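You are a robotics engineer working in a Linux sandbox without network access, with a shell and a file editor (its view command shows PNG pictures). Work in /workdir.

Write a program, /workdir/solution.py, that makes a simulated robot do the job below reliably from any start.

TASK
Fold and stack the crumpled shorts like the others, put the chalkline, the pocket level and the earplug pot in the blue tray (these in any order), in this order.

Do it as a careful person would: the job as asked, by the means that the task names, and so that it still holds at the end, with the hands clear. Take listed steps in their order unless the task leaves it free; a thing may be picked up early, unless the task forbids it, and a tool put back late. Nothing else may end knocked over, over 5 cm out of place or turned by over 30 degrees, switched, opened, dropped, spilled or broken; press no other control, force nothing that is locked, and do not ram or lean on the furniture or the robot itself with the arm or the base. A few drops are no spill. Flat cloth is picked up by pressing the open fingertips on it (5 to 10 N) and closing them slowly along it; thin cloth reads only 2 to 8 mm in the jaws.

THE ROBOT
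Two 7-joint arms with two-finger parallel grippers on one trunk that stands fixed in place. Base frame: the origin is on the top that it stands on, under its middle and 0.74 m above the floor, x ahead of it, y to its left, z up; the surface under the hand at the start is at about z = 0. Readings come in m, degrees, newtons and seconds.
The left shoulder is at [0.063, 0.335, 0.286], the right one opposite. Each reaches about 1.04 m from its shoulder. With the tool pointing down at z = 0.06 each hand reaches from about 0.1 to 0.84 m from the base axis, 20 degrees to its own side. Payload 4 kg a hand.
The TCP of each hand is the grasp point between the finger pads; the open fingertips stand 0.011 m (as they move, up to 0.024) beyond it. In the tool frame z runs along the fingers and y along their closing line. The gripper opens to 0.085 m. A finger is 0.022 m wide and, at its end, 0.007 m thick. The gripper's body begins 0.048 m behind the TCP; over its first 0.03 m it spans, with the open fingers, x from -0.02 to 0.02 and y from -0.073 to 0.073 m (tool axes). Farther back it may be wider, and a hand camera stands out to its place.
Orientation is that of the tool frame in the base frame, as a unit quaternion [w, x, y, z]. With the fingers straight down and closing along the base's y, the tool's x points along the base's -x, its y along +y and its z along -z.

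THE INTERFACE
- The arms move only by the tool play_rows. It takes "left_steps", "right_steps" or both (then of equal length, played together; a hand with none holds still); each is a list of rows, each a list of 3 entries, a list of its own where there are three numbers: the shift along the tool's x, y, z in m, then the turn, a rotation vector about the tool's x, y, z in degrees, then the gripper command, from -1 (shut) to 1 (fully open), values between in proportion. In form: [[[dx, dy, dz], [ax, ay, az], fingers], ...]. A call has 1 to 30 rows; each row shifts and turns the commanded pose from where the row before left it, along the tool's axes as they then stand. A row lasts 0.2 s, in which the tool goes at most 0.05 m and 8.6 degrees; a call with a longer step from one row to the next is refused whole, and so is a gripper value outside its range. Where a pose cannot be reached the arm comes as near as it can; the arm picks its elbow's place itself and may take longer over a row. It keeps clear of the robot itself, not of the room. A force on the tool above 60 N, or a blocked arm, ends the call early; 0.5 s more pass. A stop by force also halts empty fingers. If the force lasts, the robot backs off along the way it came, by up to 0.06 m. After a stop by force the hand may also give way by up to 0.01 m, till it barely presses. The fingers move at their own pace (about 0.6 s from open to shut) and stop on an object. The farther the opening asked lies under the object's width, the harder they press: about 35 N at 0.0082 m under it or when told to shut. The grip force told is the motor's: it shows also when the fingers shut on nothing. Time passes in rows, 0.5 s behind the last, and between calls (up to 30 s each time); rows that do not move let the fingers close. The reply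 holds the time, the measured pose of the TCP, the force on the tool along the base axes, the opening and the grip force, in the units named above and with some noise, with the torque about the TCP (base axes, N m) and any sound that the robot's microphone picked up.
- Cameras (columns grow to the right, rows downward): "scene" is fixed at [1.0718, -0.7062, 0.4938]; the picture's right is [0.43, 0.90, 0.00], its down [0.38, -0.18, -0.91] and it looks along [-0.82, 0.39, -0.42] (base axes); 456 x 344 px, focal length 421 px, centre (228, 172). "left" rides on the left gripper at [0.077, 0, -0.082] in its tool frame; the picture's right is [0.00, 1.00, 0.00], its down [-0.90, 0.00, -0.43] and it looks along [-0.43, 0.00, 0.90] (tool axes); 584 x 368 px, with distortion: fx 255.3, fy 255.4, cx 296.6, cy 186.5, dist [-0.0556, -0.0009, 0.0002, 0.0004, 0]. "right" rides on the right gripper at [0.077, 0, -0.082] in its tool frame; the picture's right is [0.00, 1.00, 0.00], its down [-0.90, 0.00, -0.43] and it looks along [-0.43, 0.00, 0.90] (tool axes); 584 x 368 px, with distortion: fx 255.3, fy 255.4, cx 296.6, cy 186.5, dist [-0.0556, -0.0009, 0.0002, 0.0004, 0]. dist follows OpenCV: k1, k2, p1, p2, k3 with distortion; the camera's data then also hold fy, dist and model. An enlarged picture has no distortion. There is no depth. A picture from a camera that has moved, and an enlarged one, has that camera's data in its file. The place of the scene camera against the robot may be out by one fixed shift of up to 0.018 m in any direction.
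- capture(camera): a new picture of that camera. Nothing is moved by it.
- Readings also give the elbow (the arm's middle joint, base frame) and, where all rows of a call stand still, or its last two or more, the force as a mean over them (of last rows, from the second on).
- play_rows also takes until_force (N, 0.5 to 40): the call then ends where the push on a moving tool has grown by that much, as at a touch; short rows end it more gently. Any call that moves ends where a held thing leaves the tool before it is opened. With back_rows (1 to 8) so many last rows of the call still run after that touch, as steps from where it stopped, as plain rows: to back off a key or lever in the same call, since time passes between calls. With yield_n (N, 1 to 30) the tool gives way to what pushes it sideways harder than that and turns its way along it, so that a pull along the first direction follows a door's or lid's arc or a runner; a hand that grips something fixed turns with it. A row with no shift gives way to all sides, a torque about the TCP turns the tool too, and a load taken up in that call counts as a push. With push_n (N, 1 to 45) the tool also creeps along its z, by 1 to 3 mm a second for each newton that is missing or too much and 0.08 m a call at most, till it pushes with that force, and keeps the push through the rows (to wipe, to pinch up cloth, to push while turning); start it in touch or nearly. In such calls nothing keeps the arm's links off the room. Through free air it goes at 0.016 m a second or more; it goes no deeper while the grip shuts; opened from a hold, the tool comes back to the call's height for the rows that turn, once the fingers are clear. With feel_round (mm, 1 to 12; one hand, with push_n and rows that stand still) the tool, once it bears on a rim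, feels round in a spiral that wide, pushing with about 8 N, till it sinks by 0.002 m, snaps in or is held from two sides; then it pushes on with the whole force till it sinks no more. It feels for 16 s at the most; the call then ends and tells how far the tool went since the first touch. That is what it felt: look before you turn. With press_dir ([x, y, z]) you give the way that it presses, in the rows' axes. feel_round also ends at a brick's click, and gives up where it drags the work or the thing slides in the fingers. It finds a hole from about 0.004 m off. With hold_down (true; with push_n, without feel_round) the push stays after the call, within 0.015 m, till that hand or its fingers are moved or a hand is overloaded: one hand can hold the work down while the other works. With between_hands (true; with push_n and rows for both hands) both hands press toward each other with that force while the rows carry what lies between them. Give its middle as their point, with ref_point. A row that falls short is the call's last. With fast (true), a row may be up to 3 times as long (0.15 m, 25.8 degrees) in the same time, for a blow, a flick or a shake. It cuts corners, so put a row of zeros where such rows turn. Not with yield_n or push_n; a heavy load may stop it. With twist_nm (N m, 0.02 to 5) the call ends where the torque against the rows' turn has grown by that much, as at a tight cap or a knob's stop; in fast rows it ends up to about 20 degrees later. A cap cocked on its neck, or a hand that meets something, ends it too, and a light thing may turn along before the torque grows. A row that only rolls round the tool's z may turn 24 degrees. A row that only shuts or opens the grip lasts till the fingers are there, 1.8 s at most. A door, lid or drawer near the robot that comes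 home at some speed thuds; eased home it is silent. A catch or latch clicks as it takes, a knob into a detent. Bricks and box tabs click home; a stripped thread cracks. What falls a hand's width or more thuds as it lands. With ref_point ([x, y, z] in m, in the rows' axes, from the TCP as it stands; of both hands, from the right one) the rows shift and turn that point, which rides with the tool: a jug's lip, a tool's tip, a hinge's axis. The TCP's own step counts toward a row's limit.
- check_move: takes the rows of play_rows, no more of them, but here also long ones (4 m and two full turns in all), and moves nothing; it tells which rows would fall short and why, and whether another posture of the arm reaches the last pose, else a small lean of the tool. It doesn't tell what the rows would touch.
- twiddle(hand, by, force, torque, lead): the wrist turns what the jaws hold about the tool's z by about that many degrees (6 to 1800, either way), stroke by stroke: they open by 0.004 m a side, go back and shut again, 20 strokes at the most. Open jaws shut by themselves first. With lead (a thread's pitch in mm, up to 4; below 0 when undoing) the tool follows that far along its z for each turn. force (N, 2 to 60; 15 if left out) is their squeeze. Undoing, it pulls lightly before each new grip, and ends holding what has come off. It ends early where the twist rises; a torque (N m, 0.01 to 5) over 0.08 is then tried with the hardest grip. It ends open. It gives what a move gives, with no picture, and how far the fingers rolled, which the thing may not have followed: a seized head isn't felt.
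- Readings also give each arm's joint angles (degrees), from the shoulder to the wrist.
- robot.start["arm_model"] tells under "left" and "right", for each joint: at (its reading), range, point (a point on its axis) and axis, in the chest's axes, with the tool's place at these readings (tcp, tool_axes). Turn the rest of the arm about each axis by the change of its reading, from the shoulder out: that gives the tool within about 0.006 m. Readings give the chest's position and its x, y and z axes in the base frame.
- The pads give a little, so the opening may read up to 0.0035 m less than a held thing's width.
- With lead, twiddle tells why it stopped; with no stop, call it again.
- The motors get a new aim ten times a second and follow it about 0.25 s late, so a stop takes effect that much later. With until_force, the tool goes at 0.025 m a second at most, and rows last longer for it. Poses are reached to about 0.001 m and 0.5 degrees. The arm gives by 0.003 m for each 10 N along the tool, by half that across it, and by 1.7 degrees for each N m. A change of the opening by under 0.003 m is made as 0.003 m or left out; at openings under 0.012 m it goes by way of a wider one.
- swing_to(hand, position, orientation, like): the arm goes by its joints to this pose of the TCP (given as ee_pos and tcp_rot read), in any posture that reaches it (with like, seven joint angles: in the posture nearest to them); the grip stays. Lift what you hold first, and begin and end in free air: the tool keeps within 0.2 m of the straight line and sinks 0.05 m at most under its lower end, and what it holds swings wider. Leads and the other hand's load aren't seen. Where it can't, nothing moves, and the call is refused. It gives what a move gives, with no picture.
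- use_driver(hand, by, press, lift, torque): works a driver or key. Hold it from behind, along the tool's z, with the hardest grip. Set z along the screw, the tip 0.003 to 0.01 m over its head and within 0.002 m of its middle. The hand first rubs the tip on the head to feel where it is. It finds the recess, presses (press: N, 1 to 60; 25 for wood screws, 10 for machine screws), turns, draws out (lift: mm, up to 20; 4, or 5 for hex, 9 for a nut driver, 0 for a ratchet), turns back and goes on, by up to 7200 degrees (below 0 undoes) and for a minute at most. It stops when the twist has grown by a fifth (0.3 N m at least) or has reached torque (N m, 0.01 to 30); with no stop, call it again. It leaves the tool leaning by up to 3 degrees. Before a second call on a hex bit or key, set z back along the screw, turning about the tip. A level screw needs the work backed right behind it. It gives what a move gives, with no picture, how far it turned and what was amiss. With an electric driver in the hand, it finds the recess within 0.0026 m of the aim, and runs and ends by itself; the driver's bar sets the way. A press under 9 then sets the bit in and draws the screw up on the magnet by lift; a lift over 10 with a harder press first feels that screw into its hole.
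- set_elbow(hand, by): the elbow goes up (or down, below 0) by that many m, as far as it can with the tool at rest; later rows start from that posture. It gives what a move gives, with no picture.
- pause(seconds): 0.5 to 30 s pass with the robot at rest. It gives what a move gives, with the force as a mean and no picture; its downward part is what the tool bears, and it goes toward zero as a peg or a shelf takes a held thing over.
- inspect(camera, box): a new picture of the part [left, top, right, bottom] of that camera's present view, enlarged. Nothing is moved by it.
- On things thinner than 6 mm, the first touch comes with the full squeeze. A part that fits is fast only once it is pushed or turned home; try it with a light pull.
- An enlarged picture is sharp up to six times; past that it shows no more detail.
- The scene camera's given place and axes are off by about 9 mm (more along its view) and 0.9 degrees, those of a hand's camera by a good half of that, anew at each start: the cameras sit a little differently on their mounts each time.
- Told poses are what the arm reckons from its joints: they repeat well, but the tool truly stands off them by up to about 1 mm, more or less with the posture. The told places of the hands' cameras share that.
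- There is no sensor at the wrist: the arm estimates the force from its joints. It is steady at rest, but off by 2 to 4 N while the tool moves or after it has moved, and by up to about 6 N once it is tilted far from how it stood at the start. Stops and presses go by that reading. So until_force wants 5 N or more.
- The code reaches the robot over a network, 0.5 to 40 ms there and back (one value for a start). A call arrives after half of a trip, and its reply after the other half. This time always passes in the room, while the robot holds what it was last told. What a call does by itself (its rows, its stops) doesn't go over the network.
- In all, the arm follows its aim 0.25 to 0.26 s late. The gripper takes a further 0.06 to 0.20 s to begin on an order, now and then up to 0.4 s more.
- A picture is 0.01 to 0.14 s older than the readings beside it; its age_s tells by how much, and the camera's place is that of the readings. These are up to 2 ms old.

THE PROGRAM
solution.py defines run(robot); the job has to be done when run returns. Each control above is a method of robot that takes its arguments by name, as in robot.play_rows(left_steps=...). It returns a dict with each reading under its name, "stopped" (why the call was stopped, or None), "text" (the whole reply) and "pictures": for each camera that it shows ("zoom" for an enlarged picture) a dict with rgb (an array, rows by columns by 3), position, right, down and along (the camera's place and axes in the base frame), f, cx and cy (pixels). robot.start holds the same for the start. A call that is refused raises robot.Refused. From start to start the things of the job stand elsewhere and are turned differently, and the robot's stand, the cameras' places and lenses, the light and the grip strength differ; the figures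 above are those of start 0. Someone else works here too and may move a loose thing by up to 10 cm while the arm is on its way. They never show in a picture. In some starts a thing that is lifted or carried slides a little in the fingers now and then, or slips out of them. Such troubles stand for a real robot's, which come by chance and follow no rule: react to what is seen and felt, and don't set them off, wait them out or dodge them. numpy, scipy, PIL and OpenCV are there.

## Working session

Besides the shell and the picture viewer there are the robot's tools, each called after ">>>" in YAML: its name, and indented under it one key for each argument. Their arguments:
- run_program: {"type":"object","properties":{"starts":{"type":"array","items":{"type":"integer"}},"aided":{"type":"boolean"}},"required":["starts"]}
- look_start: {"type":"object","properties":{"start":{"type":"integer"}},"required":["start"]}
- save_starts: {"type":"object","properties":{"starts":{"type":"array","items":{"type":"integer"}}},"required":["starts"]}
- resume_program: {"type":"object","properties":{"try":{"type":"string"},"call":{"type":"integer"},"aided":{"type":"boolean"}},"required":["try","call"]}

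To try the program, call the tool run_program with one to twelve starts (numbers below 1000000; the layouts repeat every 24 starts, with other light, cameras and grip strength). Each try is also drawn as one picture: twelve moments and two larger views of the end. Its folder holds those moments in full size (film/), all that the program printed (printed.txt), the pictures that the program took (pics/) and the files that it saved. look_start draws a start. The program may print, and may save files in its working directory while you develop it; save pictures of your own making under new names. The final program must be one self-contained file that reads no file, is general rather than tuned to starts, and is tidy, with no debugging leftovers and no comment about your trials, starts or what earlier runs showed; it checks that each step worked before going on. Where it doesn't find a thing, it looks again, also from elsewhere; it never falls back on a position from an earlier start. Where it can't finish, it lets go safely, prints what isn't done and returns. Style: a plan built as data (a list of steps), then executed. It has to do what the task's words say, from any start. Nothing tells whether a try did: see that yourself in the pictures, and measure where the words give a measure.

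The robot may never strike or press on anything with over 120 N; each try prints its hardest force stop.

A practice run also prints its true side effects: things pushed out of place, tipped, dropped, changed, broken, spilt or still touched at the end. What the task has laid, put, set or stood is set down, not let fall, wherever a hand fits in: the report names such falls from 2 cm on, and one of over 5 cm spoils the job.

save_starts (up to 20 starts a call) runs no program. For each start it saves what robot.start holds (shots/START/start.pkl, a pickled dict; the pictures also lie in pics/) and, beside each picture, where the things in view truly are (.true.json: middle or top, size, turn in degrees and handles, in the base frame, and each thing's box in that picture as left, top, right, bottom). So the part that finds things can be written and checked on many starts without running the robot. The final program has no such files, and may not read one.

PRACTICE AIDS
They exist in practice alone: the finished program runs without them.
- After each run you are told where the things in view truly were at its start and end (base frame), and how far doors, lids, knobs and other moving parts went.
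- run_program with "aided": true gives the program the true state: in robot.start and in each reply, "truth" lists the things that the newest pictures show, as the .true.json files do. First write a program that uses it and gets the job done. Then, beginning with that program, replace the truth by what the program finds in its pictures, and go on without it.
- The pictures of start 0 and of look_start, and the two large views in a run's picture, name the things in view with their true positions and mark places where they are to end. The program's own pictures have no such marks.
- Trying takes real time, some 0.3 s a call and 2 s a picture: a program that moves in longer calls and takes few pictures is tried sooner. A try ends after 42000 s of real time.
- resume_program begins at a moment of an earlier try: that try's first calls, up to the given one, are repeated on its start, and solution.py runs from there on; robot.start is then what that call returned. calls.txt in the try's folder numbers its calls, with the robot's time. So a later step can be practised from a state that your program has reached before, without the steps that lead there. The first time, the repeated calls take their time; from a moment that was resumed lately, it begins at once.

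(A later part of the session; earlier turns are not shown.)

>>> run_program:
  starts: [107,108,109,110,111,112,113,114,115,116,117,118]

```text
start 107: the program ran to its end; ended at 679 s after 322 calls; force stops 0; side effects: none; picture: runs/046_start107/film.png
truly, at the start (base frame, m): green work shorts middle [0.581, -0.848, 0.033], its own corners (two of the hem, then the upper outer ends) [[0.63, -0.866, 0.001], [0.647, -0.749, 0.001], [0.543, -0.716, 0.003], [0.489, -0.858, 0.003]], the middle of its top edge [0.579, -0.769, 0.001], 18% lying open; chalkline middle [0.236, -0.09, 0.023], turned 6.0 degrees; blue tray top [0.28, 0.045, 0.013], turned 0.0 degrees; pocket level middle [0.201, -0.208, 0.019], turned 112.0 degrees; earplug pot middle [0.319, -0.12, 0.029], turned -178.0 degrees; folded green shorts middle [0.544, -0.007, 0.024], turned 91.0 degrees; folded green shorts middle [0.563, 0.008, 0.008], turned 89.0 degrees; blue tray middle [0.28, 0.045, 0.029], turned 0.0 degrees; pocket job board middle [0.28, -0.04, 0.005], turned 0.0 degrees
truly, at the end (base frame, m): green work shorts middle [0.452, -0.377, 0.012], its own corners (two of the hem, then the upper outer ends) [[0.697, -0.291, 0.012], [0.693, -0.294, 0.001], [0.219, -0.343, 0.008], [0.254, -0.387, 0.014]], the middle of its top edge [0.254, -0.405, 0.001], 40% lying open; chalkline middle [0.236, -0.09, 0.023], turned 6.0 degrees; blue tray top [0.28, 0.045, 0.013], turned 0.0 degrees; pocket level middle [0.201, -0.208, 0.019], turned 112.0 degrees; earplug pot middle [0.319, -0.12, 0.029], turned -178.0 degrees
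Stopped: the lengthwise fold is not of the right size. Not done: fold the shorts across, onto the pile; see that they lie like the others; put the chalkline in the blue tray; put the pocket level in the blue tray; put the earplug pot in the blue tray; see that all three lie in the tray; take the hands clear.

start 108: the program ran to its end; ended at 411 s after 178 calls; force stops 0; side effects: none; picture: runs/046_start108/film.png
truly, at the start (base frame, m): green work shorts middle [0.519, -0.532, 0.033], its own corners (two of the hem, then the upper outer ends) [[0.569, -0.547, 0.001], [0.577, -0.429, 0.001], [0.471, -0.403, 0.003], [0.428, -0.548, 0.003]], the middle of its top edge [0.511, -0.453, 0.001], 18% lying open; chalkline middle [0.163, 0.228, 0.023], turned -96.0 degrees; blue tray top [0.245, 0.376, 0.013], turned 1.0 degrees; pocket level middle [0.237, 0.145, 0.019], turned 103.0 degrees; earplug pot middle [0.317, 0.207, 0.029], turned 1.0 degrees; folded green shorts middle [0.531, 0.21, 0.024], turned 91.0 degrees; folded green shorts middle [0.55, 0.225, 0.008], turned 89.0 degrees; pocket job board middle [0.247, 0.291, 0.005], turned 1.0 degrees; blue tray middle [0.245, 0.376, 0.029], turned 1.0 degrees
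truly, at the end (base frame, m): green work shorts middle [0.543, 0.18, 0.042], its own corners (two of the hem, then the upper outer ends) [[0.464, 0.349, 0.037], [0.48, 0.313, 0.034], [0.396, 0.203, 0.048], [0.396, 0.237, 0.049]], the middle of its top edge [0.399, 0.069, 0.037], 31% lying open; chalkline middle [0.288, 0.353, 0.027], turned -89.0 degrees; blue tray top [0.245, 0.376, 0.013], turned 1.0 degrees; pocket level middle [0.193, 0.357, 0.023], turned 92.0 degrees; earplug pot middle [0.242, 0.416, 0.033], turned 3.0 degrees; blue tray middle [0.245, 0.376, 0.029], turned 1.0 degrees; pocket job board middle [0.247, 0.291, 0.005], turned 1.0 degrees

start 109: the program ran to its end; ended at 382 s after 174 calls; force stops 0; side effects: none; picture: runs/046_start109/film.png
truly, at the start (base frame, m): green work shorts middle [0.559, -0.54, 0.033], its own corners (two of the hem, then the upper outer ends) [[0.612, -0.546, 0.001], [0.599, -0.428, 0.001], [0.49, -0.422, 0.003], [0.473, -0.572, 0.003]], the middle of its top edge [0.538, -0.464, 0.001], 18% lying open; chalkline middle [0.305, 0.106, 0.023], turned 63.0 degrees; blue tray top [0.28, 0.345, 0.013], turned 0.0 degrees; pocket level middle [0.162, 0.129, 0.018], turned -153.0 degrees; earplug pot middle [0.331, 0.233, 0.029], turned 4.0 degrees; folded green shorts middle [0.544, 0.294, 0.024], turned 91.0 degrees; folded green shorts middle [0.563, 0.308, 0.008], turned 89.0 degrees; pocket job board middle [0.28, 0.26, 0.005], turned 0.0 degrees; blue tray middle [0.28, 0.345, 0.029], turned 0.0 degrees
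truly, at the end (base frame, m): green work shorts middle [0.565, 0.262, 0.042], its own corners (two of the hem, then the upper outer ends) [[0.488, 0.433, 0.04], [0.495, 0.412, 0.033], [0.423, 0.296, 0.056], [0.42, 0.305, 0.047]], the middle of its top edge [0.434, 0.135, 0.041], 31% lying open; chalkline middle [0.24, 0.33, 0.027], turned 90.0 degrees; blue tray top [0.28, 0.345, 0.013], turned 0.0 degrees; pocket level middle [0.334, 0.357, 0.023], turned -90.0 degrees; earplug pot middle [0.294, 0.367, 0.033], turned 94.0 degrees; blue tray middle [0.28, 0.345, 0.029], turned 0.0 degrees; folded green shorts middle [0.544, 0.294, 0.024], turned 91.0 degrees; folded green shorts middle [0.563, 0.308, 0.008], turned 89.0 degrees; pocket job board middle [0.28, 0.26, 0.005], turned 0.0 degrees

start 110: the program ran to its end; ended at 424 s after 183 calls; force stops 0; side effects: none; picture: runs/046_start110/film.png
truly, at the start (base frame, m): green work shorts middle [0.558, -0.558, 0.033], its own corners (two of the hem, then the upper outer ends) [[0.603, -0.586, 0.001], [0.643, -0.475, 0.001], [0.548, -0.421, 0.003], [0.466, -0.549, 0.003]], the middle of its top edge [0.572, -0.48, 0.001], 18% lying open; chalkline middle [0.165, 0.125, 0.023], turned -58.0 degrees; blue tray top [0.27, 0.369, 0.013], turned 2.0 degrees; pocket level middle [0.308, 0.116, 0.019], turned -100.0 degrees; earplug pot middle [0.12, 0.201, 0.02], turned 96.0 degrees; folded green shorts middle [0.544, 0.294, 0.024], turned 91.0 degrees; folded green shorts middle [0.563, 0.308, 0.008], turned 89.0 degrees; pocket job board middle [0.272, 0.284, 0.005], turned 2.0 degrees; blue tray middle [0.27, 0.369, 0.029], turned 2.0 degrees
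truly, at the end (base frame, m): green work shorts middle [0.557, 0.267, 0.042], its own corners (two of the hem, then the upper outer ends) [[0.481, 0.429, 0.035], [0.503, 0.402, 0.034], [0.42, 0.317, 0.062], [0.407, 0.312, 0.047]], the middle of its top edge [0.407, 0.148, 0.044], 30% lying open; chalkline middle [0.311, 0.345, 0.027], turned -89.0 degrees; blue tray top [0.27, 0.369, 0.013], turned 2.0 degrees; pocket level middle [0.236, 0.397, 0.023], turned -178.0 degrees; earplug pot middle [0.233, 0.328, 0.033], turned 179.0 degrees; blue tray middle [0.27, 0.369, 0.029], turned 2.0 degrees; folded green shorts middle [0.544, 0.294, 0.024], turned 91.0 degrees; folded green shorts middle [0.563, 0.308, 0.008], turned 89.0 degrees; pocket job board middle [0.273, 0.284, 0.005], turned 2.0 degrees

start 111: the program ran to its end; ended at 1402 s after 630 calls; force stops 0; side effects: none; picture: runs/046_start111/film.png
truly, at the start (base frame, m): green work shorts middle [0.489, -0.586, 0.033], its own corners (two of the hem, then the upper outer ends) [[0.542, -0.591, 0.001], [0.528, -0.474, 0.001], [0.419, -0.469, 0.003], [0.403, -0.619, 0.003]], the middle of its top edge [0.467, -0.51, 0.001], 18% lying open; chalkline middle [0.215, 0.211, 0.023], turned 10.0 degrees; blue tray top [0.249, 0.348, 0.013], turned 4.0 degrees; pocket level middle [0.262, 0.099, 0.019], turned -115.0 degrees; earplug pot middle [0.329, 0.184, 0.029], turned 4.0 degrees; pocket job board middle [0.255, 0.264, 0.005], turned 4.0 degrees; folded green shorts middle [0.544, 0.294, 0.024], turned 91.0 degrees; folded green shorts middle [0.563, 0.308, 0.008], turned 89.0 degrees; blue tray middle [0.249, 0.348, 0.029], turned 4.0 degrees
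truly, at the end (base frame, m): green work shorts middle [0.573, 0.263, 0.046], its own corners (two of the hem, then the upper outer ends) [[0.513, 0.396, 0.033], [0.505, 0.412, 0.045], [0.421, 0.297, 0.04], [0.439, 0.294, 0.044]], the middle of its top edge [0.431, 0.161, 0.048], 28% lying open; chalkline middle [0.21, 0.329, 0.027], turned 94.0 degrees; blue tray top [0.249, 0.349, 0.013], turned 4.0 degrees; pocket level middle [0.282, 0.382, 0.023], turned -176.0 degrees; earplug pot middle [0.288, 0.315, 0.033], turned 9.0 degrees; blue tray middle [0.249, 0.349, 0.029], turned 4.0 degrees; folded green shorts middle [0.552, 0.294, 0.024], turned 91.0 degrees; folded green shorts middle [0.565, 0.312, 0.008], turned 89.0 degrees; pocket job board middle [0.255, 0.264, 0.005], turned 4.0 degrees

start 112: the program ran to its end; ended at 392 s after 176 calls; force stops 0; side effects: none; picture: runs/046_start112/film.png
truly, at the start (base frame, m): green work shorts middle [0.495, -0.501, 0.033], its own corners (two of the hem, then the upper outer ends) [[0.546, -0.513, 0.001], [0.548, -0.395, 0.001], [0.441, -0.375, 0.003], [0.405, -0.522, 0.003]], the middle of its top edge [0.483, -0.422, 0.001], 18% lying open; chalkline middle [0.225, 0.225, 0.023], turned 10.0 degrees; blue tray top [0.26, 0.363, 0.013], turned 4.0 degrees; pocket level middle [0.211, 0.135, 0.019], turned -116.0 degrees; earplug pot middle [0.315, 0.071, 0.02], turned -177.0 degrees; folded green shorts middle [0.544, 0.294, 0.024], turned 91.0 degrees; folded green shorts middle [0.563, 0.308, 0.008], turned 89.0 degrees; pocket job board middle [0.266, 0.278, 0.005], turned 4.0 degrees; blue tray middle [0.26, 0.363, 0.029], turned 4.0 degrees
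truly, at the end (base frame, m): green work shorts middle [0.564, 0.27, 0.042], its own corners (two of the hem, then the upper outer ends) [[0.486, 0.445, 0.051], [0.5, 0.428, 0.033], [0.427, 0.298, 0.06], [0.416, 0.305, 0.051]], the middle of its top edge [0.434, 0.14, 0.038], 31% lying open; chalkline middle [0.22, 0.334, 0.027], turned 3.0 degrees; blue tray top [0.26, 0.363, 0.013], turned 4.0 degrees; pocket level middle [0.288, 0.395, 0.023], turned 3.0 degrees; earplug pot middle [0.305, 0.327, 0.033], turned -173.0 degrees; blue tray middle [0.26, 0.363, 0.029], turned 4.0 degrees; folded green shorts middle [0.544, 0.294, 0.024], turned 91.0 degrees; folded green shorts middle [0.563, 0.308, 0.008], turned 89.0 degrees; pocket job board middle [0.266, 0.278, 0.005], turned 4.0 degrees

start 113: the program ran to its end; ended at 450 s after 199 calls; force stops 0; side effects: none; picture: runs/046_start113/film.png
truly, at the start (base frame, m): green work shorts middle [0.553, -0.566, 0.033], its own corners (two of the hem, then the upper outer ends) [[0.605, -0.572, 0.001], [0.596, -0.455, 0.001], [0.487, -0.445, 0.003], [0.465, -0.595, 0.003]], the middle of its top edge [0.533, -0.488, 0.001], 18% lying open; chalkline middle [0.246, 0.201, 0.023], turned 4.0 degrees; blue tray top [0.272, 0.324, 0.013], turned -2.0 degrees; pocket level middle [0.261, 0.087, 0.019], turned 172.0 degrees; earplug pot middle [0.334, 0.151, 0.029], turned -2.0 degrees; folded green shorts middle [0.544, 0.293, 0.024], turned 91.0 degrees; folded green shorts middle [0.563, 0.308, 0.008], turned 89.0 degrees; pocket job board middle [0.269, 0.239, 0.005], turned -2.0 degrees; blue tray middle [0.272, 0.324, 0.029], turned -2.0 degrees
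truly, at the end (base frame, m): green work shorts middle [0.559, 0.263, 0.042], its own corners (two of the hem, then the upper outer ends) [[0.486, 0.433, 0.034], [0.495, 0.406, 0.033], [0.42, 0.314, 0.057], [0.41, 0.308, 0.048]], the middle of its top edge [0.418, 0.143, 0.05], 30% lying open; chalkline middle [0.23, 0.33, 0.027], turned 88.0 degrees; blue tray top [0.272, 0.324, 0.013], turned -2.0 degrees; pocket level middle [0.305, 0.289, 0.023], turned 178.0 degrees; earplug pot middle [0.306, 0.349, 0.033], turned -4.0 degrees; blue tray middle [0.272, 0.324, 0.029], turned -2.0 degrees; folded green shorts middle [0.544, 0.293, 0.024], turned 91.0 degrees; folded green shorts middle [0.563, 0.308, 0.008], turned 89.0 degrees

start 114: the program ran to its end; ended at 306 s after 138 calls; force stops 0; side effects: none; picture: runs/046_start114/film.png
truly, at the start (base frame, m): green work shorts middle [0.516, -0.754, 0.033], its own corners (two of the hem, then the upper outer ends) [[0.563, -0.778, 0.001], [0.593, -0.663, 0.001], [0.493, -0.618, 0.003], [0.423, -0.753, 0.003]], the middle of its top edge [0.523, -0.675, 0.001], 18% lying open; chalkline middle [0.212, -0.005, 0.023], turned 2.0 degrees; blue tray top [0.265, 0.127, 0.013], turned -4.0 degrees; pocket level middle [0.192, -0.108, 0.019], turned 70.0 degrees; earplug pot middle [0.321, -0.047, 0.029], turned -4.0 degrees; folded green shorts middle [0.544, 0.093, 0.024], turned 91.0 degrees; folded green shorts middle [0.563, 0.108, 0.008], turned 89.0 degrees; pocket job board middle [0.259, 0.042, 0.005], turned -4.0 degrees; blue tray middle [0.265, 0.127, 0.029], turned -4.0 degrees
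truly, at the end (base frame, m): green work shorts middle [0.56, 0.068, 0.043], its own corners (two of the hem, then the upper outer ends) [[0.488, 0.234, 0.037], [0.498, 0.206, 0.033], [0.427, 0.11, 0.062], [0.415, 0.12, 0.051]], the middle of its top edge [0.419, -0.047, 0.041], 30% lying open; chalkline middle [0.305, 0.006, 0.023], turned 2.0 degrees; blue tray top [0.265, 0.127, 0.013], turned -4.0 degrees; pocket level middle [0.192, -0.108, 0.019], turned 70.0 degrees; earplug pot middle [0.321, -0.047, 0.029], turned -4.0 degrees; pocket job board middle [0.259, 0.042, 0.005], turned -4.0 degrees; blue tray middle [0.265, 0.127, 0.029], turned -4.0 degrees; folded green shorts middle [0.544, 0.093, 0.024], turned 91.0 degrees; folded green shorts middle [0.563, 0.108, 0.008], turned 89.0 degrees
Stopped: a finger came down on something beside or on the chalkline. Not done: put the chalkline in the blue tray; put the pocket level in the blue tray; put the earplug pot in the blue tray; see that all three lie in the tray; take the hands clear.

start 115: the program ran to its end; ended at 418 s after 181 calls; force stops 0; side effects: none; picture: runs/046_start115/film.png
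truly, at the start (base frame, m): green work shorts middle [0.508, -0.572, 0.033], its own corners (two of the hem, then the upper outer ends) [[0.558, -0.588, 0.001], [0.57, -0.47, 0.001], [0.465, -0.442, 0.003], [0.417, -0.585, 0.003]], the middle of its top edge [0.503, -0.493, 0.001], 18% lying open; chalkline middle [0.228, 0.105, 0.023], turned 8.0 degrees; blue tray top [0.268, 0.241, 0.013], turned 2.0 degrees; pocket level middle [0.153, 0.019, 0.017], turned 136.0 degrees; earplug pot middle [0.295, 0.016, 0.029], turned 2.0 degrees; folded green shorts middle [0.544, 0.194, 0.024], turned 91.0 degrees; folded green shorts middle [0.563, 0.208, 0.008], turned 89.0 degrees; pocket job board middle [0.271, 0.156, 0.005], turned 2.0 degrees
truly, at the end (base frame, m): green work shorts middle [0.56, 0.163, 0.042], its own corners (two of the hem, then the upper outer ends) [[0.486, 0.332, 0.06], [0.495, 0.32, 0.033], [0.417, 0.185, 0.057], [0.407, 0.186, 0.041]], the middle of its top edge [0.43, 0.025, 0.044], 30% lying open; chalkline middle [0.311, 0.22, 0.027], turned 92.0 degrees; blue tray top [0.268, 0.241, 0.013], turned 2.0 degrees; pocket level middle [0.23, 0.269, 0.023], turned -179.0 degrees; earplug pot middle [0.236, 0.207, 0.033], turned 4.0 degrees; blue tray middle [0.268, 0.241, 0.029], turned 2.0 degrees

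start 116: the program ran to its end; ended at 399 s after 179 calls; force stops 0; side effects: none; picture: runs/046_start116/film.png
truly, at the start (base frame, m): green work shorts middle [0.521, -0.568, 0.033], its own corners (two of the hem, then the upper outer ends) [[0.573, -0.571, 0.001], [0.554, -0.454, 0.001], [0.445, -0.454, 0.003], [0.436, -0.605, 0.003]], the middle of its top edge [0.494, -0.493, 0.001], 18% lying open; chalkline middle [0.229, 0.21, 0.023], turned 9.0 degrees; blue tray top [0.266, 0.347, 0.013], turned 3.0 degrees; pocket level middle [0.214, 0.09, 0.019], turned -22.0 degrees; earplug pot middle [0.321, 0.109, 0.029], turned -145.0 degrees; folded green shorts middle [0.544, 0.294, 0.024], turned 91.0 degrees; folded green shorts middle [0.563, 0.308, 0.008], turned 89.0 degrees; pocket job board middle [0.271, 0.262, 0.005], turned 3.0 degrees; blue tray middle [0.266, 0.347, 0.029], turned 3.0 degrees
truly, at the end (base frame, m): green work shorts middle [0.561, 0.262, 0.042], its own corners (two of the hem, then the upper outer ends) [[0.48, 0.432, 0.04], [0.496, 0.413, 0.033], [0.421, 0.3, 0.066], [0.416, 0.298, 0.04]], the middle of its top edge [0.422, 0.134, 0.046], 30% lying open; chalkline middle [0.227, 0.327, 0.027], turned 92.0 degrees; blue tray top [0.266, 0.347, 0.013], turned 3.0 degrees; pocket level middle [0.296, 0.379, 0.023], turned 2.0 degrees; earplug pot middle [0.3, 0.31, 0.033], turned -144.0 degrees; blue tray middle [0.266, 0.347, 0.029], turned 3.0 degrees; folded green shorts middle [0.544, 0.294, 0.024], turned 91.0 degrees; folded green shorts middle [0.563, 0.308, 0.008], turned 89.0 degrees; pocket job board middle [0.271, 0.262, 0.005], turned 3.0 degrees

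start 117: the program ran to its end; ended at 434 s after 176 calls; force stops 0; side effects: none; picture: runs/046_start117/film.png
truly, at the start (base frame, m): green work shorts middle [0.397, -0.747, 0.033], its own corners (two of the hem, then the upper outer ends) [[0.449, -0.749, 0.001], [0.429, -0.632, 0.001], [0.32, -0.632, 0.003], [0.312, -0.784, 0.003]], the middle of its top edge [0.37, -0.671, 0.001], 18% lying open; chalkline middle [0.136, 0.01, 0.023], turned 6.0 degrees; pocket level middle [0.211, -0.118, 0.018], turned -74.0 degrees; earplug pot middle [0.216, -0.015, 0.029], turned 172.0 degrees; folded green shorts middle [0.444, 0.093, 0.024], turned 91.0 degrees; folded green shorts middle [0.463, 0.108, 0.008], turned 89.0 degrees; pocket job board middle [0.18, 0.06, 0.005], turned 0.0 degrees; blue tray middle [0.18, 0.145, 0.029], turned 0.0 degrees
truly, at the end (base frame, m): green work shorts middle [0.458, 0.073, 0.042], its own corners (two of the hem, then the upper outer ends) [[0.389, 0.246, 0.046], [0.404, 0.226, 0.034], [0.314, 0.101, 0.064], [0.31, 0.11, 0.04]], the middle of its top edge [0.32, -0.06, 0.047], 30% lying open; chalkline middle [0.139, 0.165, 0.027], turned 90.0 degrees; blue tray top [0.18, 0.145, 0.013], turned 0.0 degrees; pocket level middle [0.23, 0.161, 0.023], turned -90.0 degrees; earplug pot middle [0.19, 0.104, 0.033], turned 167.0 degrees

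start 118: the program ran to its end; ended at 434 s after 176 calls; force stops 0; side effects: none; picture: runs/046_start118/film.png
truly, at the start (base frame, m): green work shorts middle [0.504, -0.807, 0.033], its own corners (two of the hem, then the upper outer ends) [[0.556, -0.818, 0.001], [0.555, -0.699, 0.001], [0.447, -0.682, 0.003], [0.415, -0.831, 0.003]], the middle of its top edge [0.49, -0.729, 0.001], 18% lying open; chalkline middle [0.105, -0.056, 0.021], turned -158.0 degrees; blue tray top [0.23, 0.095, 0.013], turned 0.0 degrees; pocket level middle [0.136, -0.133, 0.019], turned -174.0 degrees; earplug pot middle [0.298, -0.075, 0.029], turned 0.0 degrees; folded green shorts middle [0.494, 0.044, 0.024], turned 91.0 degrees; folded green shorts middle [0.513, 0.058, 0.008], turned 89.0 degrees; pocket job board middle [0.23, 0.01, 0.005], turned 0.0 degrees; blue tray middle [0.23, 0.095, 0.029], turned 0.0 degrees
truly, at the end (base frame, m): green work shorts middle [0.503, 0.021, 0.043], its own corners (two of the hem, then the upper outer ends) [[0.428, 0.193, 0.033], [0.449, 0.161, 0.033], [0.365, 0.07, 0.067], [0.354, 0.07, 0.042]], the middle of its top edge [0.356, -0.098, 0.045], 31% lying open; chalkline middle [0.187, 0.079, 0.027], turned -89.0 degrees; blue tray top [0.23, 0.095, 0.013], turned 0.0 degrees; pocket level middle [0.264, 0.126, 0.023], turned 180.0 degrees; earplug pot middle [0.264, 0.069, 0.033], turned 0.0 degrees
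```

```bash
cd /workdir; cat dev/story.py; cat dev/end.py; cat dev/neat.py; python3 dev/end.py 046 108 109 110 111 112 113 114 115 116 117 118; python3 dev/neat.py 046 108 109 110 111 112 113 114 115 116 117 118
```

```text
"""story.py RUN START first n : overhead views of the folding -> v/a.png"""
exec(open('dev/ld.py').read())
run,s,first,n=map(int,sys.argv[1:5])
def L(f,m=np.zeros(6)):
    d=json.load(open(f[:-3]+'json')); d['rgb']=np.ascontiguousarray(cv2.imread(f)[:,:,::-1]); return Picture(d,m)
fs=sorted(glob.glob(f'runs/{run:03d}_start{s}/pics/*.png'))[3:]
z=[i for i,f in enumerate(fs) if 'zoom' in f][-1]; c=np.array(T0(s)['pile']['centre'][:2]); ims=[]
for f in fs[12:z]:
    if 'zoom' in f: continue
    p=L(f)
    if p.eye[2]<0.4: continue
    ims.append(draw(Map(p,0.01,c+[-0.42,-0.85],c+[0.24,0.2],0.0033),p,[],[],os.path.basename(f)[:-4],1))
print(len(ims)); tile(ims[first:first+n],5)
"""end.py RUN starts : last zoom (the stack) of final-build runs -> v/a.png; last tray view -> v/b.png"""
exec(open('dev/ld.py').read())
run=int(sys.argv[1]); ims=[]; trays=[]
def L(f):
    d=json.load(open(f[:-3]+'json')); d['rgb']=cv2.imread(f)[:,:,::-1]; return Picture(d)
for s in map(int,sys.argv[2:]):
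    fs=sorted(f for f in glob.glob(f'runs/{run:03d}_start{s}/pics/*.png')); z=[i for i,f in enumerate(fs) if 'zoom' in f][-1]
    p=L(fs[z-1]); c=np.array(T0(s)['pile']['centre'][:2])
    m=Map(p,0.045,c-[0.18,0.2],c+[0.19,0.2],0.001)
    box=c+np.array([[-.137,-.155],[.136,-.155],[.136,.135],[-.137,.135]])
    ims.append(draw(m,p,[box],[],f'{s}',1.0)); trays.append(raw(L(fs[-1]),str(s),390))
tile(ims,4); tile(trays,4,'/workdir/v/b.png')
"""neat.py RUN starts : the stack's edges against the pile's edges before stacking, in mm (+ = beyond the pile)"""
exec(open('dev/ld.py').read())
run=int(sys.argv[1])
def L(f,m=np.zeros(6)):
    d=json.load(open(f[:-3]+'json')); d['rgb']=np.ascontiguousarray(cv2.imread(f)[:,:,::-1]); return Picture(d,m)
print('start  waist  fold  centre  open | d_length d_width | out of hull | seam')
for s in map(int,sys.argv[2:]):
    fs=sorted(glob.glob(f'runs/{run:03d}_start{s}/pics/*.png'))[3:]
    left=[f for f in fs if 'left' in f]
    mount=fit_mount([L(f) for f in left[:5]])
    z=[i for i,f in enumerate(fs) if 'zoom' in f][-1]
    c=np.array(T0(s)['pile']['centre'][:2])
    pile=next(min(p,key=lambda q:dist(q.outline.mean(0),c)) for f in [f for f in fs[:z-1] if 'left' in f][::-1] if L(f,mount).eye[2]>0.4 and (p:=find_piles(L(f,mount))))
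    mid=pile.outline.mean(0); pic=L(fs[z-1],mount)
    view=Map(pic,PILE_TOP+0.01,mid-0.3,mid+0.3)
    patch=[p for p in view.patches(view.cloth(),0.03) if view.sample(p,[mid])[0]>0.5][0]
    out=view.outline(patch)
    A=np.array([pile.away,left_of(pile.away)]).T
    a,b=(out-pile.corner)@A,(pile.outline-pile.corner)@A
    lo=lambda v:np.percentile(v,1.5); hi=lambda v:v.max()
    e=np.array([lo(b[:,0])-lo(a[:,0]),hi(a[:,0])-hi(b[:,0]),b[:,1].min()-a[:,1].min(),hi(a[:,1])-hi(b[:,1])])*1000
    hull=cv2.convexHull((pile.outline*1000).astype('f4'))
    sides=out[(pile.corner-out)@pile.away<CROSS_FOLD-0.025]
    so=max(-cv2.pointPolygonTest(hull,p.tolist(),True) for p in sides*1000)
    top=Map(L(fs[z],mount),PILE_TOP+0.025,pile.outline.min(0),pile.outline.max(0),0.001)
    fold=pile.corner+np.arange(0.16,0.02,-0.002)[:,None]*left_of(pile.away)
    seam=max(seam_along(top,fold-(CROSS_FOLD+m)*pile.away) for m in (0,0.012))
    print(f'{s:4d} '+' '.join(f'{x:6.0f}' for x in e)+f' | {e[0]+e[1]:6.0f} {e[2]+e[3]:6.0f} | {so:6.0f} | {seam:.2f}')
start  waist  fold  centre  open | d_length d_width | out of hull | seam
 108      5      1      5     -7 |      5     -1 |      9 | 0.14
 109     -4      6      6     -2 |      2      4 |     12 | 0.13
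 110      8      3      5     -3 |     11      3 |      9 | 0.14
 111     -4      9      1     -8 |      5     -7 |     10 | 0.18
 112     -3      6      2      9 |      3     11 |     11 | 0.14
 113      0      2      4     -2 |      3      2 |      9 | 0.14
 114     -0      3      7      2 |      3      9 |     12 | 0.14
 115      4     -0     13      1 |      4     14 |     13 | 0.11
 116     -2      4      6     -5 |      2      1 |     10 | 0.14
 117      1     -2     -2     18 |     -1     16 |     19 | 0.13
 118      9      1      3      6 |     10     10 |     17 | 0.14
```

View /workdir/v/a.png

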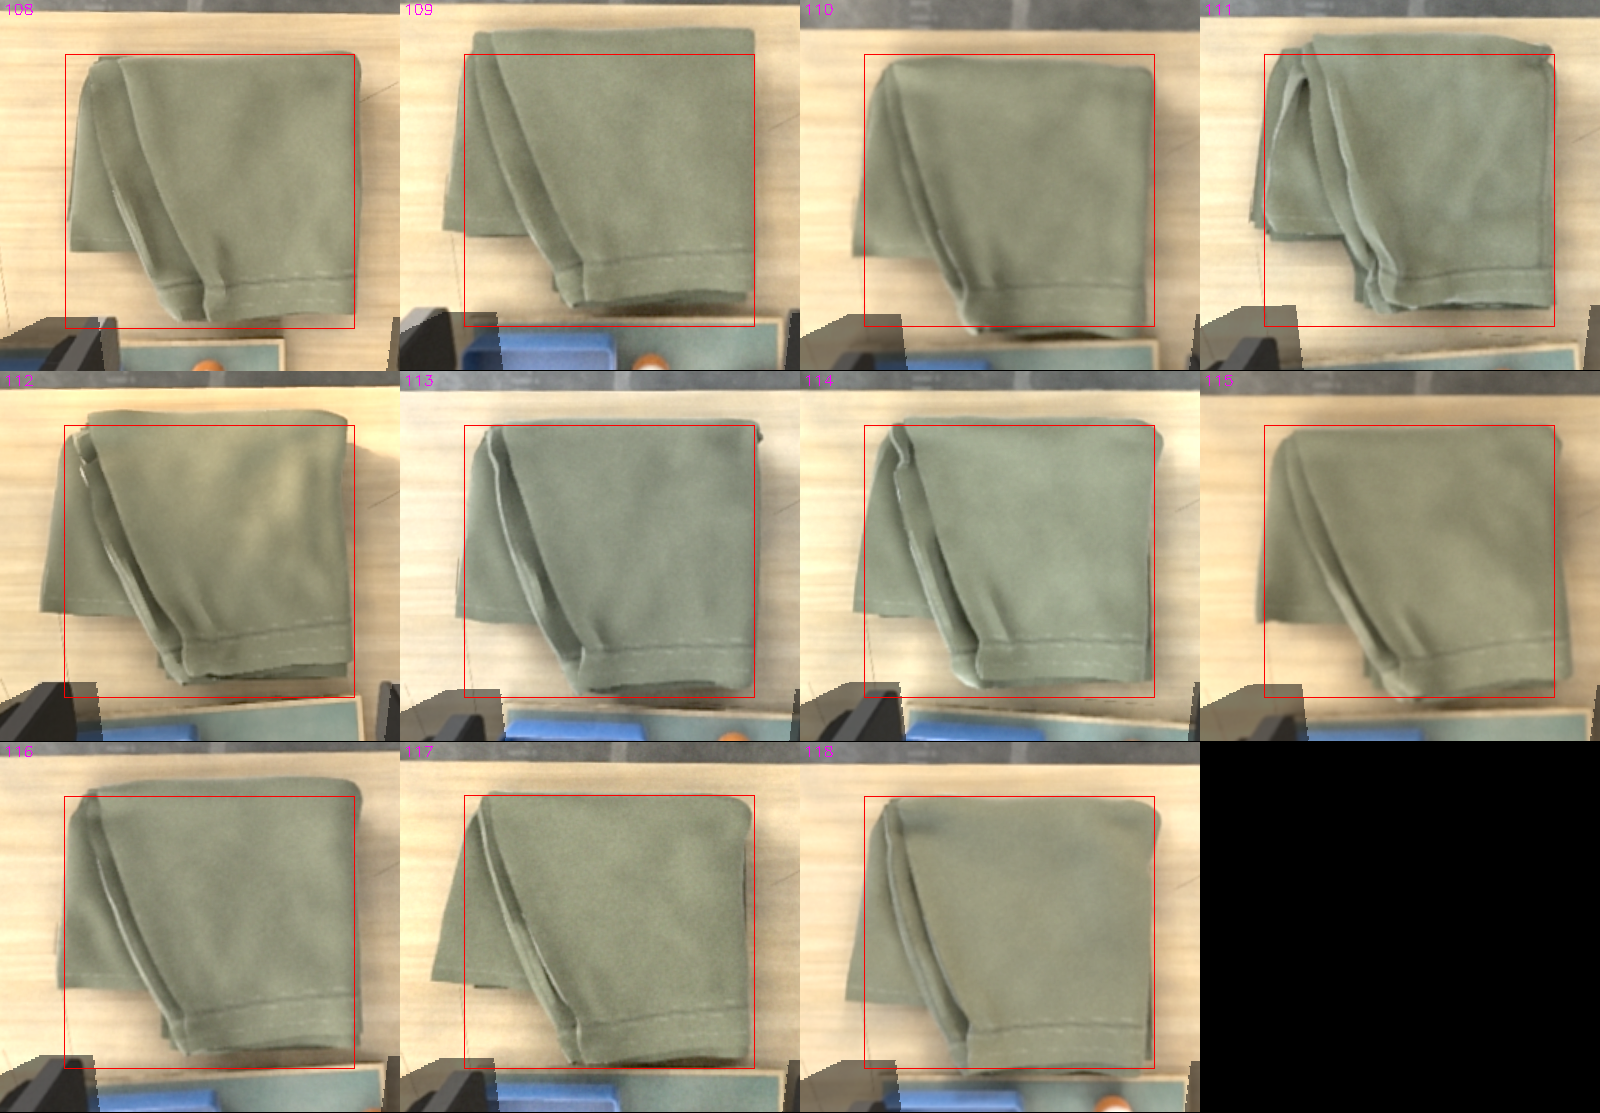

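```bash
cd /workdir && sed -n 88,140p runs/046_start114/calls.txt | tr '\n' ';'; echo; ls runs/046_start114/pics/*.png | tail -22; cat dev/seq.py; cat dev/ld.py
```

```text
88 227.5 s play_rows;89 228.4 s play_rows;90 231.8 s play_rows;91 236.4 s play_rows;92 239.8 s play_rows;93 242.1 s play_rows;94 244.2 s play_rows;95 246.5 s play_rows;96 254.8 s swing_to;97 261.6 s swing_to;98 261.7 s capture;99 261.8 s inspect;100 264.3 s swing_to;101 264.3 s capture;102 266.3 s swing_to;103 266.3 s capture;104 269.2 s swing_to;105 270.2 s play_rows;106 270.2 s capture;107 271.4 s play_rows;108 272.5 s play_rows;109 273.4 s play_rows;110 274.4 s play_rows;111 276.3 s swing_to;112 276.3 s capture;113 278.0 s swing_to;114 278.1 s capture;115 280.8 s swing_to;116 281.7 s play_rows;117 281.7 s capture;118 283.1 s play_rows;119 284.1 s play_rows;120 285.5 s play_rows;121 286.8 s play_rows;122 288.1 s play_rows;123 289.3 s play_rows;124 290.2 s play_rows;125 292.3 s swing_to;126 292.4 s capture;127 294.0 s swing_to;128 294.1 s capture;129 296.6 s swing_to;130 297.5 s play_rows;131 297.5 s capture;132 298.9 s play_rows;133 299.6 s play_rows;134 300.9 s play_rows;135 302.3 s play_rows;136 303.6 s play_rows;137 304.8 s play_rows;138 305.7 s play_rows;
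runs/046_start114/pics/042_right.png
runs/046_start114/pics/045_right.png
runs/046_start114/pics/048_right.png
runs/046_start114/pics/061_right.png
runs/046_start114/pics/062_zoom.png
runs/046_start114/pics/067_left.png
runs/046_start114/pics/068_right.png
runs/046_start114/pics/089_right.png
runs/046_start114/pics/091_right.png
runs/046_start114/pics/104_left.png
runs/046_start114/pics/108_right.png
runs/046_start114/pics/124_left.png
runs/046_start114/pics/125_zoom.png
runs/046_start114/pics/127_left.png
runs/046_start114/pics/129_left.png
runs/046_start114/pics/132_left.png
runs/046_start114/pics/139_left.png
runs/046_start114/pics/141_left.png
runs/046_start114/pics/144_left.png
runs/046_start114/pics/154_left.png
runs/046_start114/pics/156_left.png
runs/046_start114/pics/159_left.png
"""seq.py RUN start:pic,pic ... : raw pictures in rows -> v/a.png"""
exec(open('dev/ld.py').read())
run=int(sys.argv[1]); ims=[]
def L(f):
    d=json.load(open(f[:-3]+'json')); d['rgb']=cv2.imread(f)[:,:,::-1]; return Picture(d)
for a in sys.argv[2:]:
    s,ns=a.split(':')
    for n in ns.split(','):
        f=glob.glob(f'runs/{run:03d}_start{s}/pics/{int(n):03d}_*.png')[0]
        ims.append(raw(L(f),f'{s} {os.path.basename(f)}',390))
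tile(ims,4)
import pickle,glob,sys,os
exec(''.join(open(f).read() for f in sorted(glob.glob('/workdir/src/*.py'))))
np.set_printoptions(precision=3,suppress=True,linewidth=200)
M9=pickle.load(open('/workdir/dev/mounts009.pkl','rb'))
def pk(run,s,n,h=None):
    d=pickle.load(open(f'/workdir/runs/{run}_start{s}/{n}.pkl','rb'))
    return Picture(d[0],d[2] if len(d)>2 else M9.get((s,h),np.zeros(6))),d[1]
def tile(ims,cols,f='/workdir/v/a.png'):
    h=max(i.shape[0] for i in ims); w=max(i.shape[1] for i in ims)
    ims=[np.pad(i,((0,h-i.shape[0]),(0,w-i.shape[1]),(0,0))) for i in ims]
    while len(ims)%cols: ims.append(np.zeros_like(ims[0]))
    cv2.imwrite(f,np.vstack([np.hstack(ims[i:i+cols]) for i in range(0,len(ims),cols)])[:,:,::-1])
def draw(m,pic,polys=(),pts=(),tag='',scale=1,gain=None):
    col,row=(a.astype('f4') for a in pic.pixels(np.dstack([m.xy,np.full(m.seen.shape,m.z)])))
    im=cv2.remap(pic.rgb,col,row,cv2.INTER_LINEAR); im=np.clip(255*(im/np.percentile(im,97))**0.7,0,255).astype('u1'); im[~m.seen]//=2
    im=cv2.resize(im[::-1,::-1],None,fx=scale,fy=scale); H,W=m.seen.shape
    px=lambda q:np.round((np.array([W-.5,H-.5])-((np.asarray(q)[...,:2]-m.low)/m.step)[...,::-1])*scale).astype('i4')
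    for i,q in enumerate(polys): cv2.polylines(im,[px(q)],True,[(255,0,0),(0,0,255),(255,255,0),(255,0,255)][i%4],1)
    for q,t in pts: c=tuple(int(x) for x in px(q)); cv2.circle(im,c,2,(255,0,255),-1); cv2.putText(im,str(t),(c[0]+3,c[1]-2),0,0.4,(0,0,200),1)
    cv2.putText(im,tag,(3,14),0,0.5,(255,0,255),1); return im
import json
def T0(s):
    T={}
    for f in glob.glob(f'/workdir/shots/{s%24}/pics/*.true.json'):
        for x in json.load(open(f))['things']:
            k=x['name']
            if k.startswith('folded'): k='pile' if x['centre'][2]>0.016 else 'under'
            T[k]=x
    return T
def P(run,s,pat,i=0):
    """picture i of those matching pat -> Picture, truth, name"""
    f=sorted(glob.glob(f'/workdir/runs/{int(run):03d}_start{s}/p/*{pat}*.pkl'))[i]; p,t,m,n=pickle.load(open(f,'rb')); p['rgb']=cv2.imdecode(p['rgb'],1)
    return Picture(p,m),t,os.path.basename(f)[:-4]
def NP(run,s,pat): return len(glob.glob(f'/workdir/runs/{int(run):03d}_start{s}/p/*{pat}*.pkl'))
def gam(im): return np.clip(255*(im/np.percentile(im,98))**0.7,0,255).astype('u1')
def raw(p,tag='',w=584):
    im=cv2.resize(gam(p.rgb),(w,int(w*p.rgb.shape[0]/p.rgb.shape[1])),interpolation=cv2.INTER_AREA); cv2.putText(im,tag,(3,14),0,0.45,(255,0,255),1); return im
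```

View /workdir/runs/046_start107/film.png

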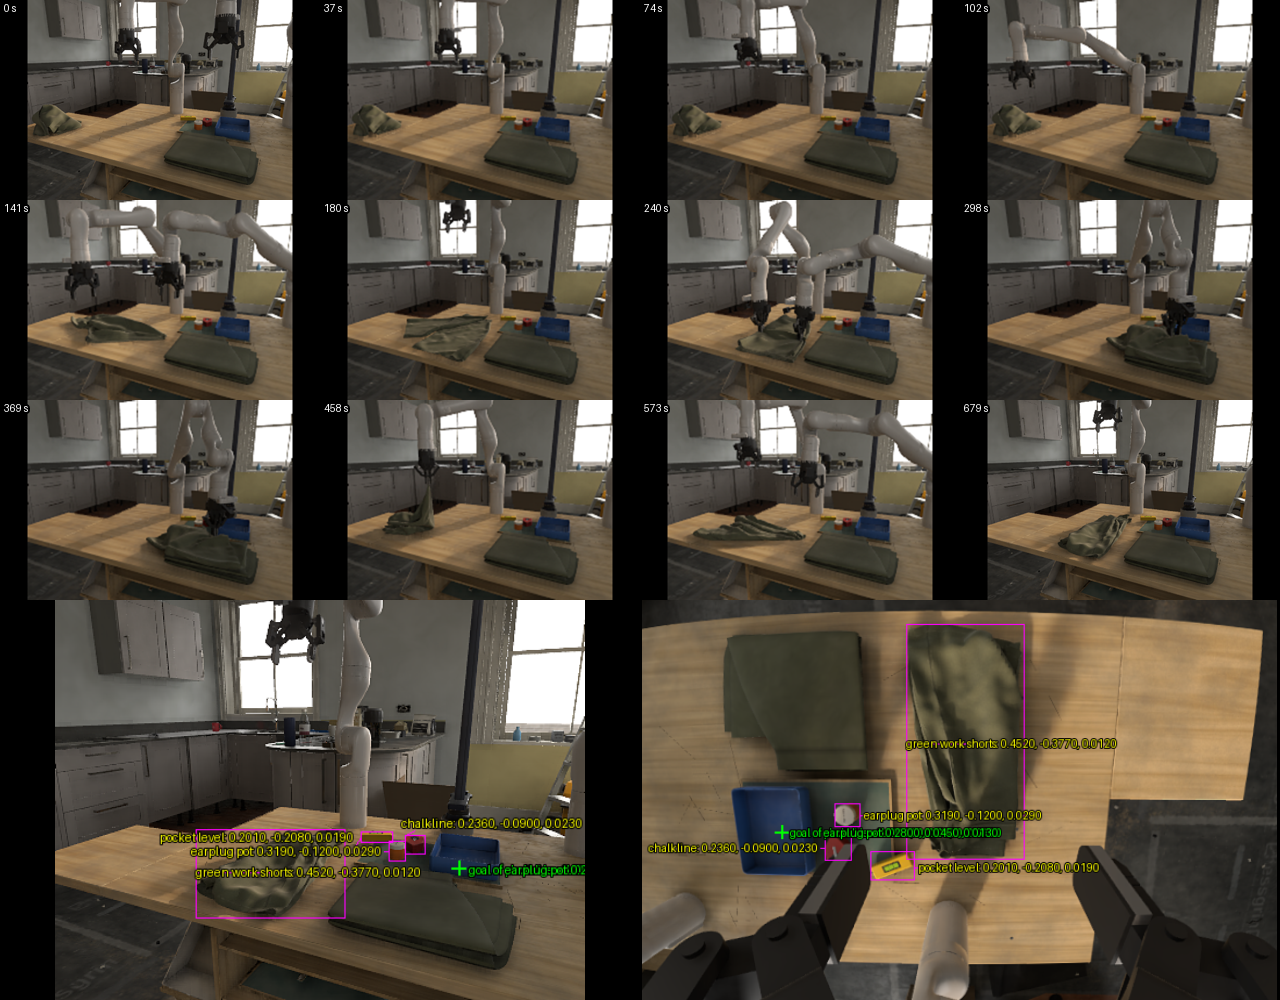

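```bash
cd /workdir && python3 dev/seq.py 046 114:127,129,132,139,141,144,154,156,159 && cp v/a.png v/c.png; python3 dev/story.py 046 107 0 30; awk '{printf "%s:%s%s ", $1,$2,($4=="play_rows"?"":substr($4,1,2))}' runs/046_start107/calls.txt | cut -c500-; echo; ls runs/046_start107/pics/*.png | xargs -n1 basename | tr '\n' ' '
```

```text
15
ca 52:140.6ca 53:142.5 54:143.5 55:146.3 56:149.7 57:151.6 58:157.6 59:159.1 60:160.6 61:162.3 62:167.9sw 63:170.8 64:172.3 65:173.7 66:175.2 67:176.5 68:179.7sw 69:179.8ca 70:182.4sw 71:182.4ca 72:183.8 73:184.7 74:187.0 75:190.7 76:192.2 77:193.4 78:194.9 79:196.2 80:201.3sw 81:206.2sw 82:206.2ca 83:211.1sw 84:213.1sw 85:213.1ca 86:218.3sw 87:223.2sw 88:224.7 89:225.6 90:232.1 91:232.9 92:234.0 93:239.7 94:244.4 95:248.5 96:250.0 97:252.1 98:253.6 99:261.5sw 100:267.9sw 101:268.0ca 102:268.0in 103:273.0sw 104:277.4sw 105:278.5 106:279.4 107:282.1 108:284.6 109:286.1 110:287.6 111:288.5 112:289.3sw 113:290.9 114:291.8 115:295.1 116:297.6 117:298.9 118:300.4 119:301.3 120:302.2sw 121:303.8 122:304.7 123:307.4 124:309.9 125:311.2 126:312.7 127:313.6 128:314.4sw 129:316.0 130:317.0 131:319.3 132:321.7 133:323.2 134:324.7 135:325.6 136:326.4sw 137:327.5 138:328.4 139:331.1 140:333.1 141:334.5 142:336.0 143:336.9 144:337.7sw 145:338.9 146:339.8 147:342.3 148:344.6 149:346.0 150:347.3 151:348.2 152:349.2sw 153:350.3 154:351.2 155:353.5 156:355.4 157:356.9 158:358.2 159:359.1 160:359.9sw 161:361.6 162:362.5 163:369.0 164:369.7 165:370.8 166:372.8 167:374.3 168:375.6 169:376.9 170:377.8 171:378.6sw 172:380.3 173:381.2 174:383.5 175:385.9 176:387.3 177:388.8 178:389.8 179:390.5sw 180:391.6 181:392.6 182:394.7 183:397.6 184:402.6 185:404.1 186:405.7 187:407.2 188:408.1 189:411.1sw 190:411.1ca 191:411.2in 192:414.2sw 193:414.2ca 194:415.7 195:416.6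 196:419.3 197:421.6 198:423.1 199:424.6 200:425.6 201:428.1sw 202:428.1ca 203:428.2in 204:430.6sw 205:430.6ca 206:432.0 207:432.9 208:435.5 209:437.8 210:439.3 211:440.7 212:441.6 213:443.9sw 214:443.9ca 215:444.0in 216:446.4sw 217:446.4ca 218:447.7 219:448.8 220:451.3 221:458.0 222:460.1 223:461.6 224:463.3 225:464.6 226:474.2sw 227:474.2ca 228:474.4in 229:475.8sw 230:481.7sw 231:486.3sw 232:486.3ca 233:486.3ca 234:487.7 235:488.6 236:491.3 237:495.4 238:497.2 239:503.2 240:505.2 241:507.5 242:509.8 243:515.3sw 244:518.2 245:519.5 246:520.8 247:523.2 248:525.3 249:528.5sw 250:528.5ca 251:530.0sw 252:530.0ca 253:533.4sw 254:535.1 255:536.0 256:539.3 257:542.8 258:549.7 259:551.2 260:552.9 261:554.2 262:559.0sw 263:559.0ca 264:563.9sw 265:566.7sw 266:566.7ca 267:566.8in 268:568.3sw 269:573.3sw 270:577.4sw 271:577.4ca 272:577.4ca 273:578.6 274:579.9 275:580.8 276:581.8 277:582.9 278:583.8 279:584.7 280:585.6 281:590.5sw 282:594.2sw 283:594.2ca 284:594.3in 285:595.8sw 286:600.8sw 287:605.2sw 288:605.2ca 289:605.2ca 290:606.7 291:607.6 292:610.3 293:614.1 294:615.8 295:622.2 296:623.8 297:625.3 298:626.6 299:632.4sw 300:635.3 301:637.6 302:638.8 303:641.2 304:642.5 305:645.7sw 306:645.7ca 307:648.5sw 308:648.5ca 309:649.9 310:650.8 311:653.3 312:656.8 313:658.4 314:659.7 315:661.2 316:662.5 317:667.5sw 318:672.3sw 319:672.3ca 320:677.2sw 321:679.0sw 322:679.0ca 

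000_left.png 000_right.png 000_scene.png 003_left.png 005_left.png 008_left.png 011_left.png 013_left.png 018_right.png 020_right.png 023_right.png 026_right.png 028_right.png 033_left.png 035_left.png 039_right.png 040_zoom.png 042_right.png 045_right.png 048_right.png 061_right.png 062_zoom.png 067_left.png 068_right.png 089_right.png 091_right.png 104_left.png 108_right.png 128_left.png 129_zoom.png 225_right.png 226_zoom.png 228_right.png 237_right.png 238_zoom.png 240_right.png 250_right.png 251_zoom.png 253_right.png 264_right.png 265_zoom.png 270_left.png 271_right.png 289_right.png 291_right.png 303_left.png 306_right.png 307_zoom.png 312_left.png 313_right.png 324_right.png 325_zoom.png 330_left.png 331_right.png 349_right.png 351_right.png 363_left.png 366_right.png 
```

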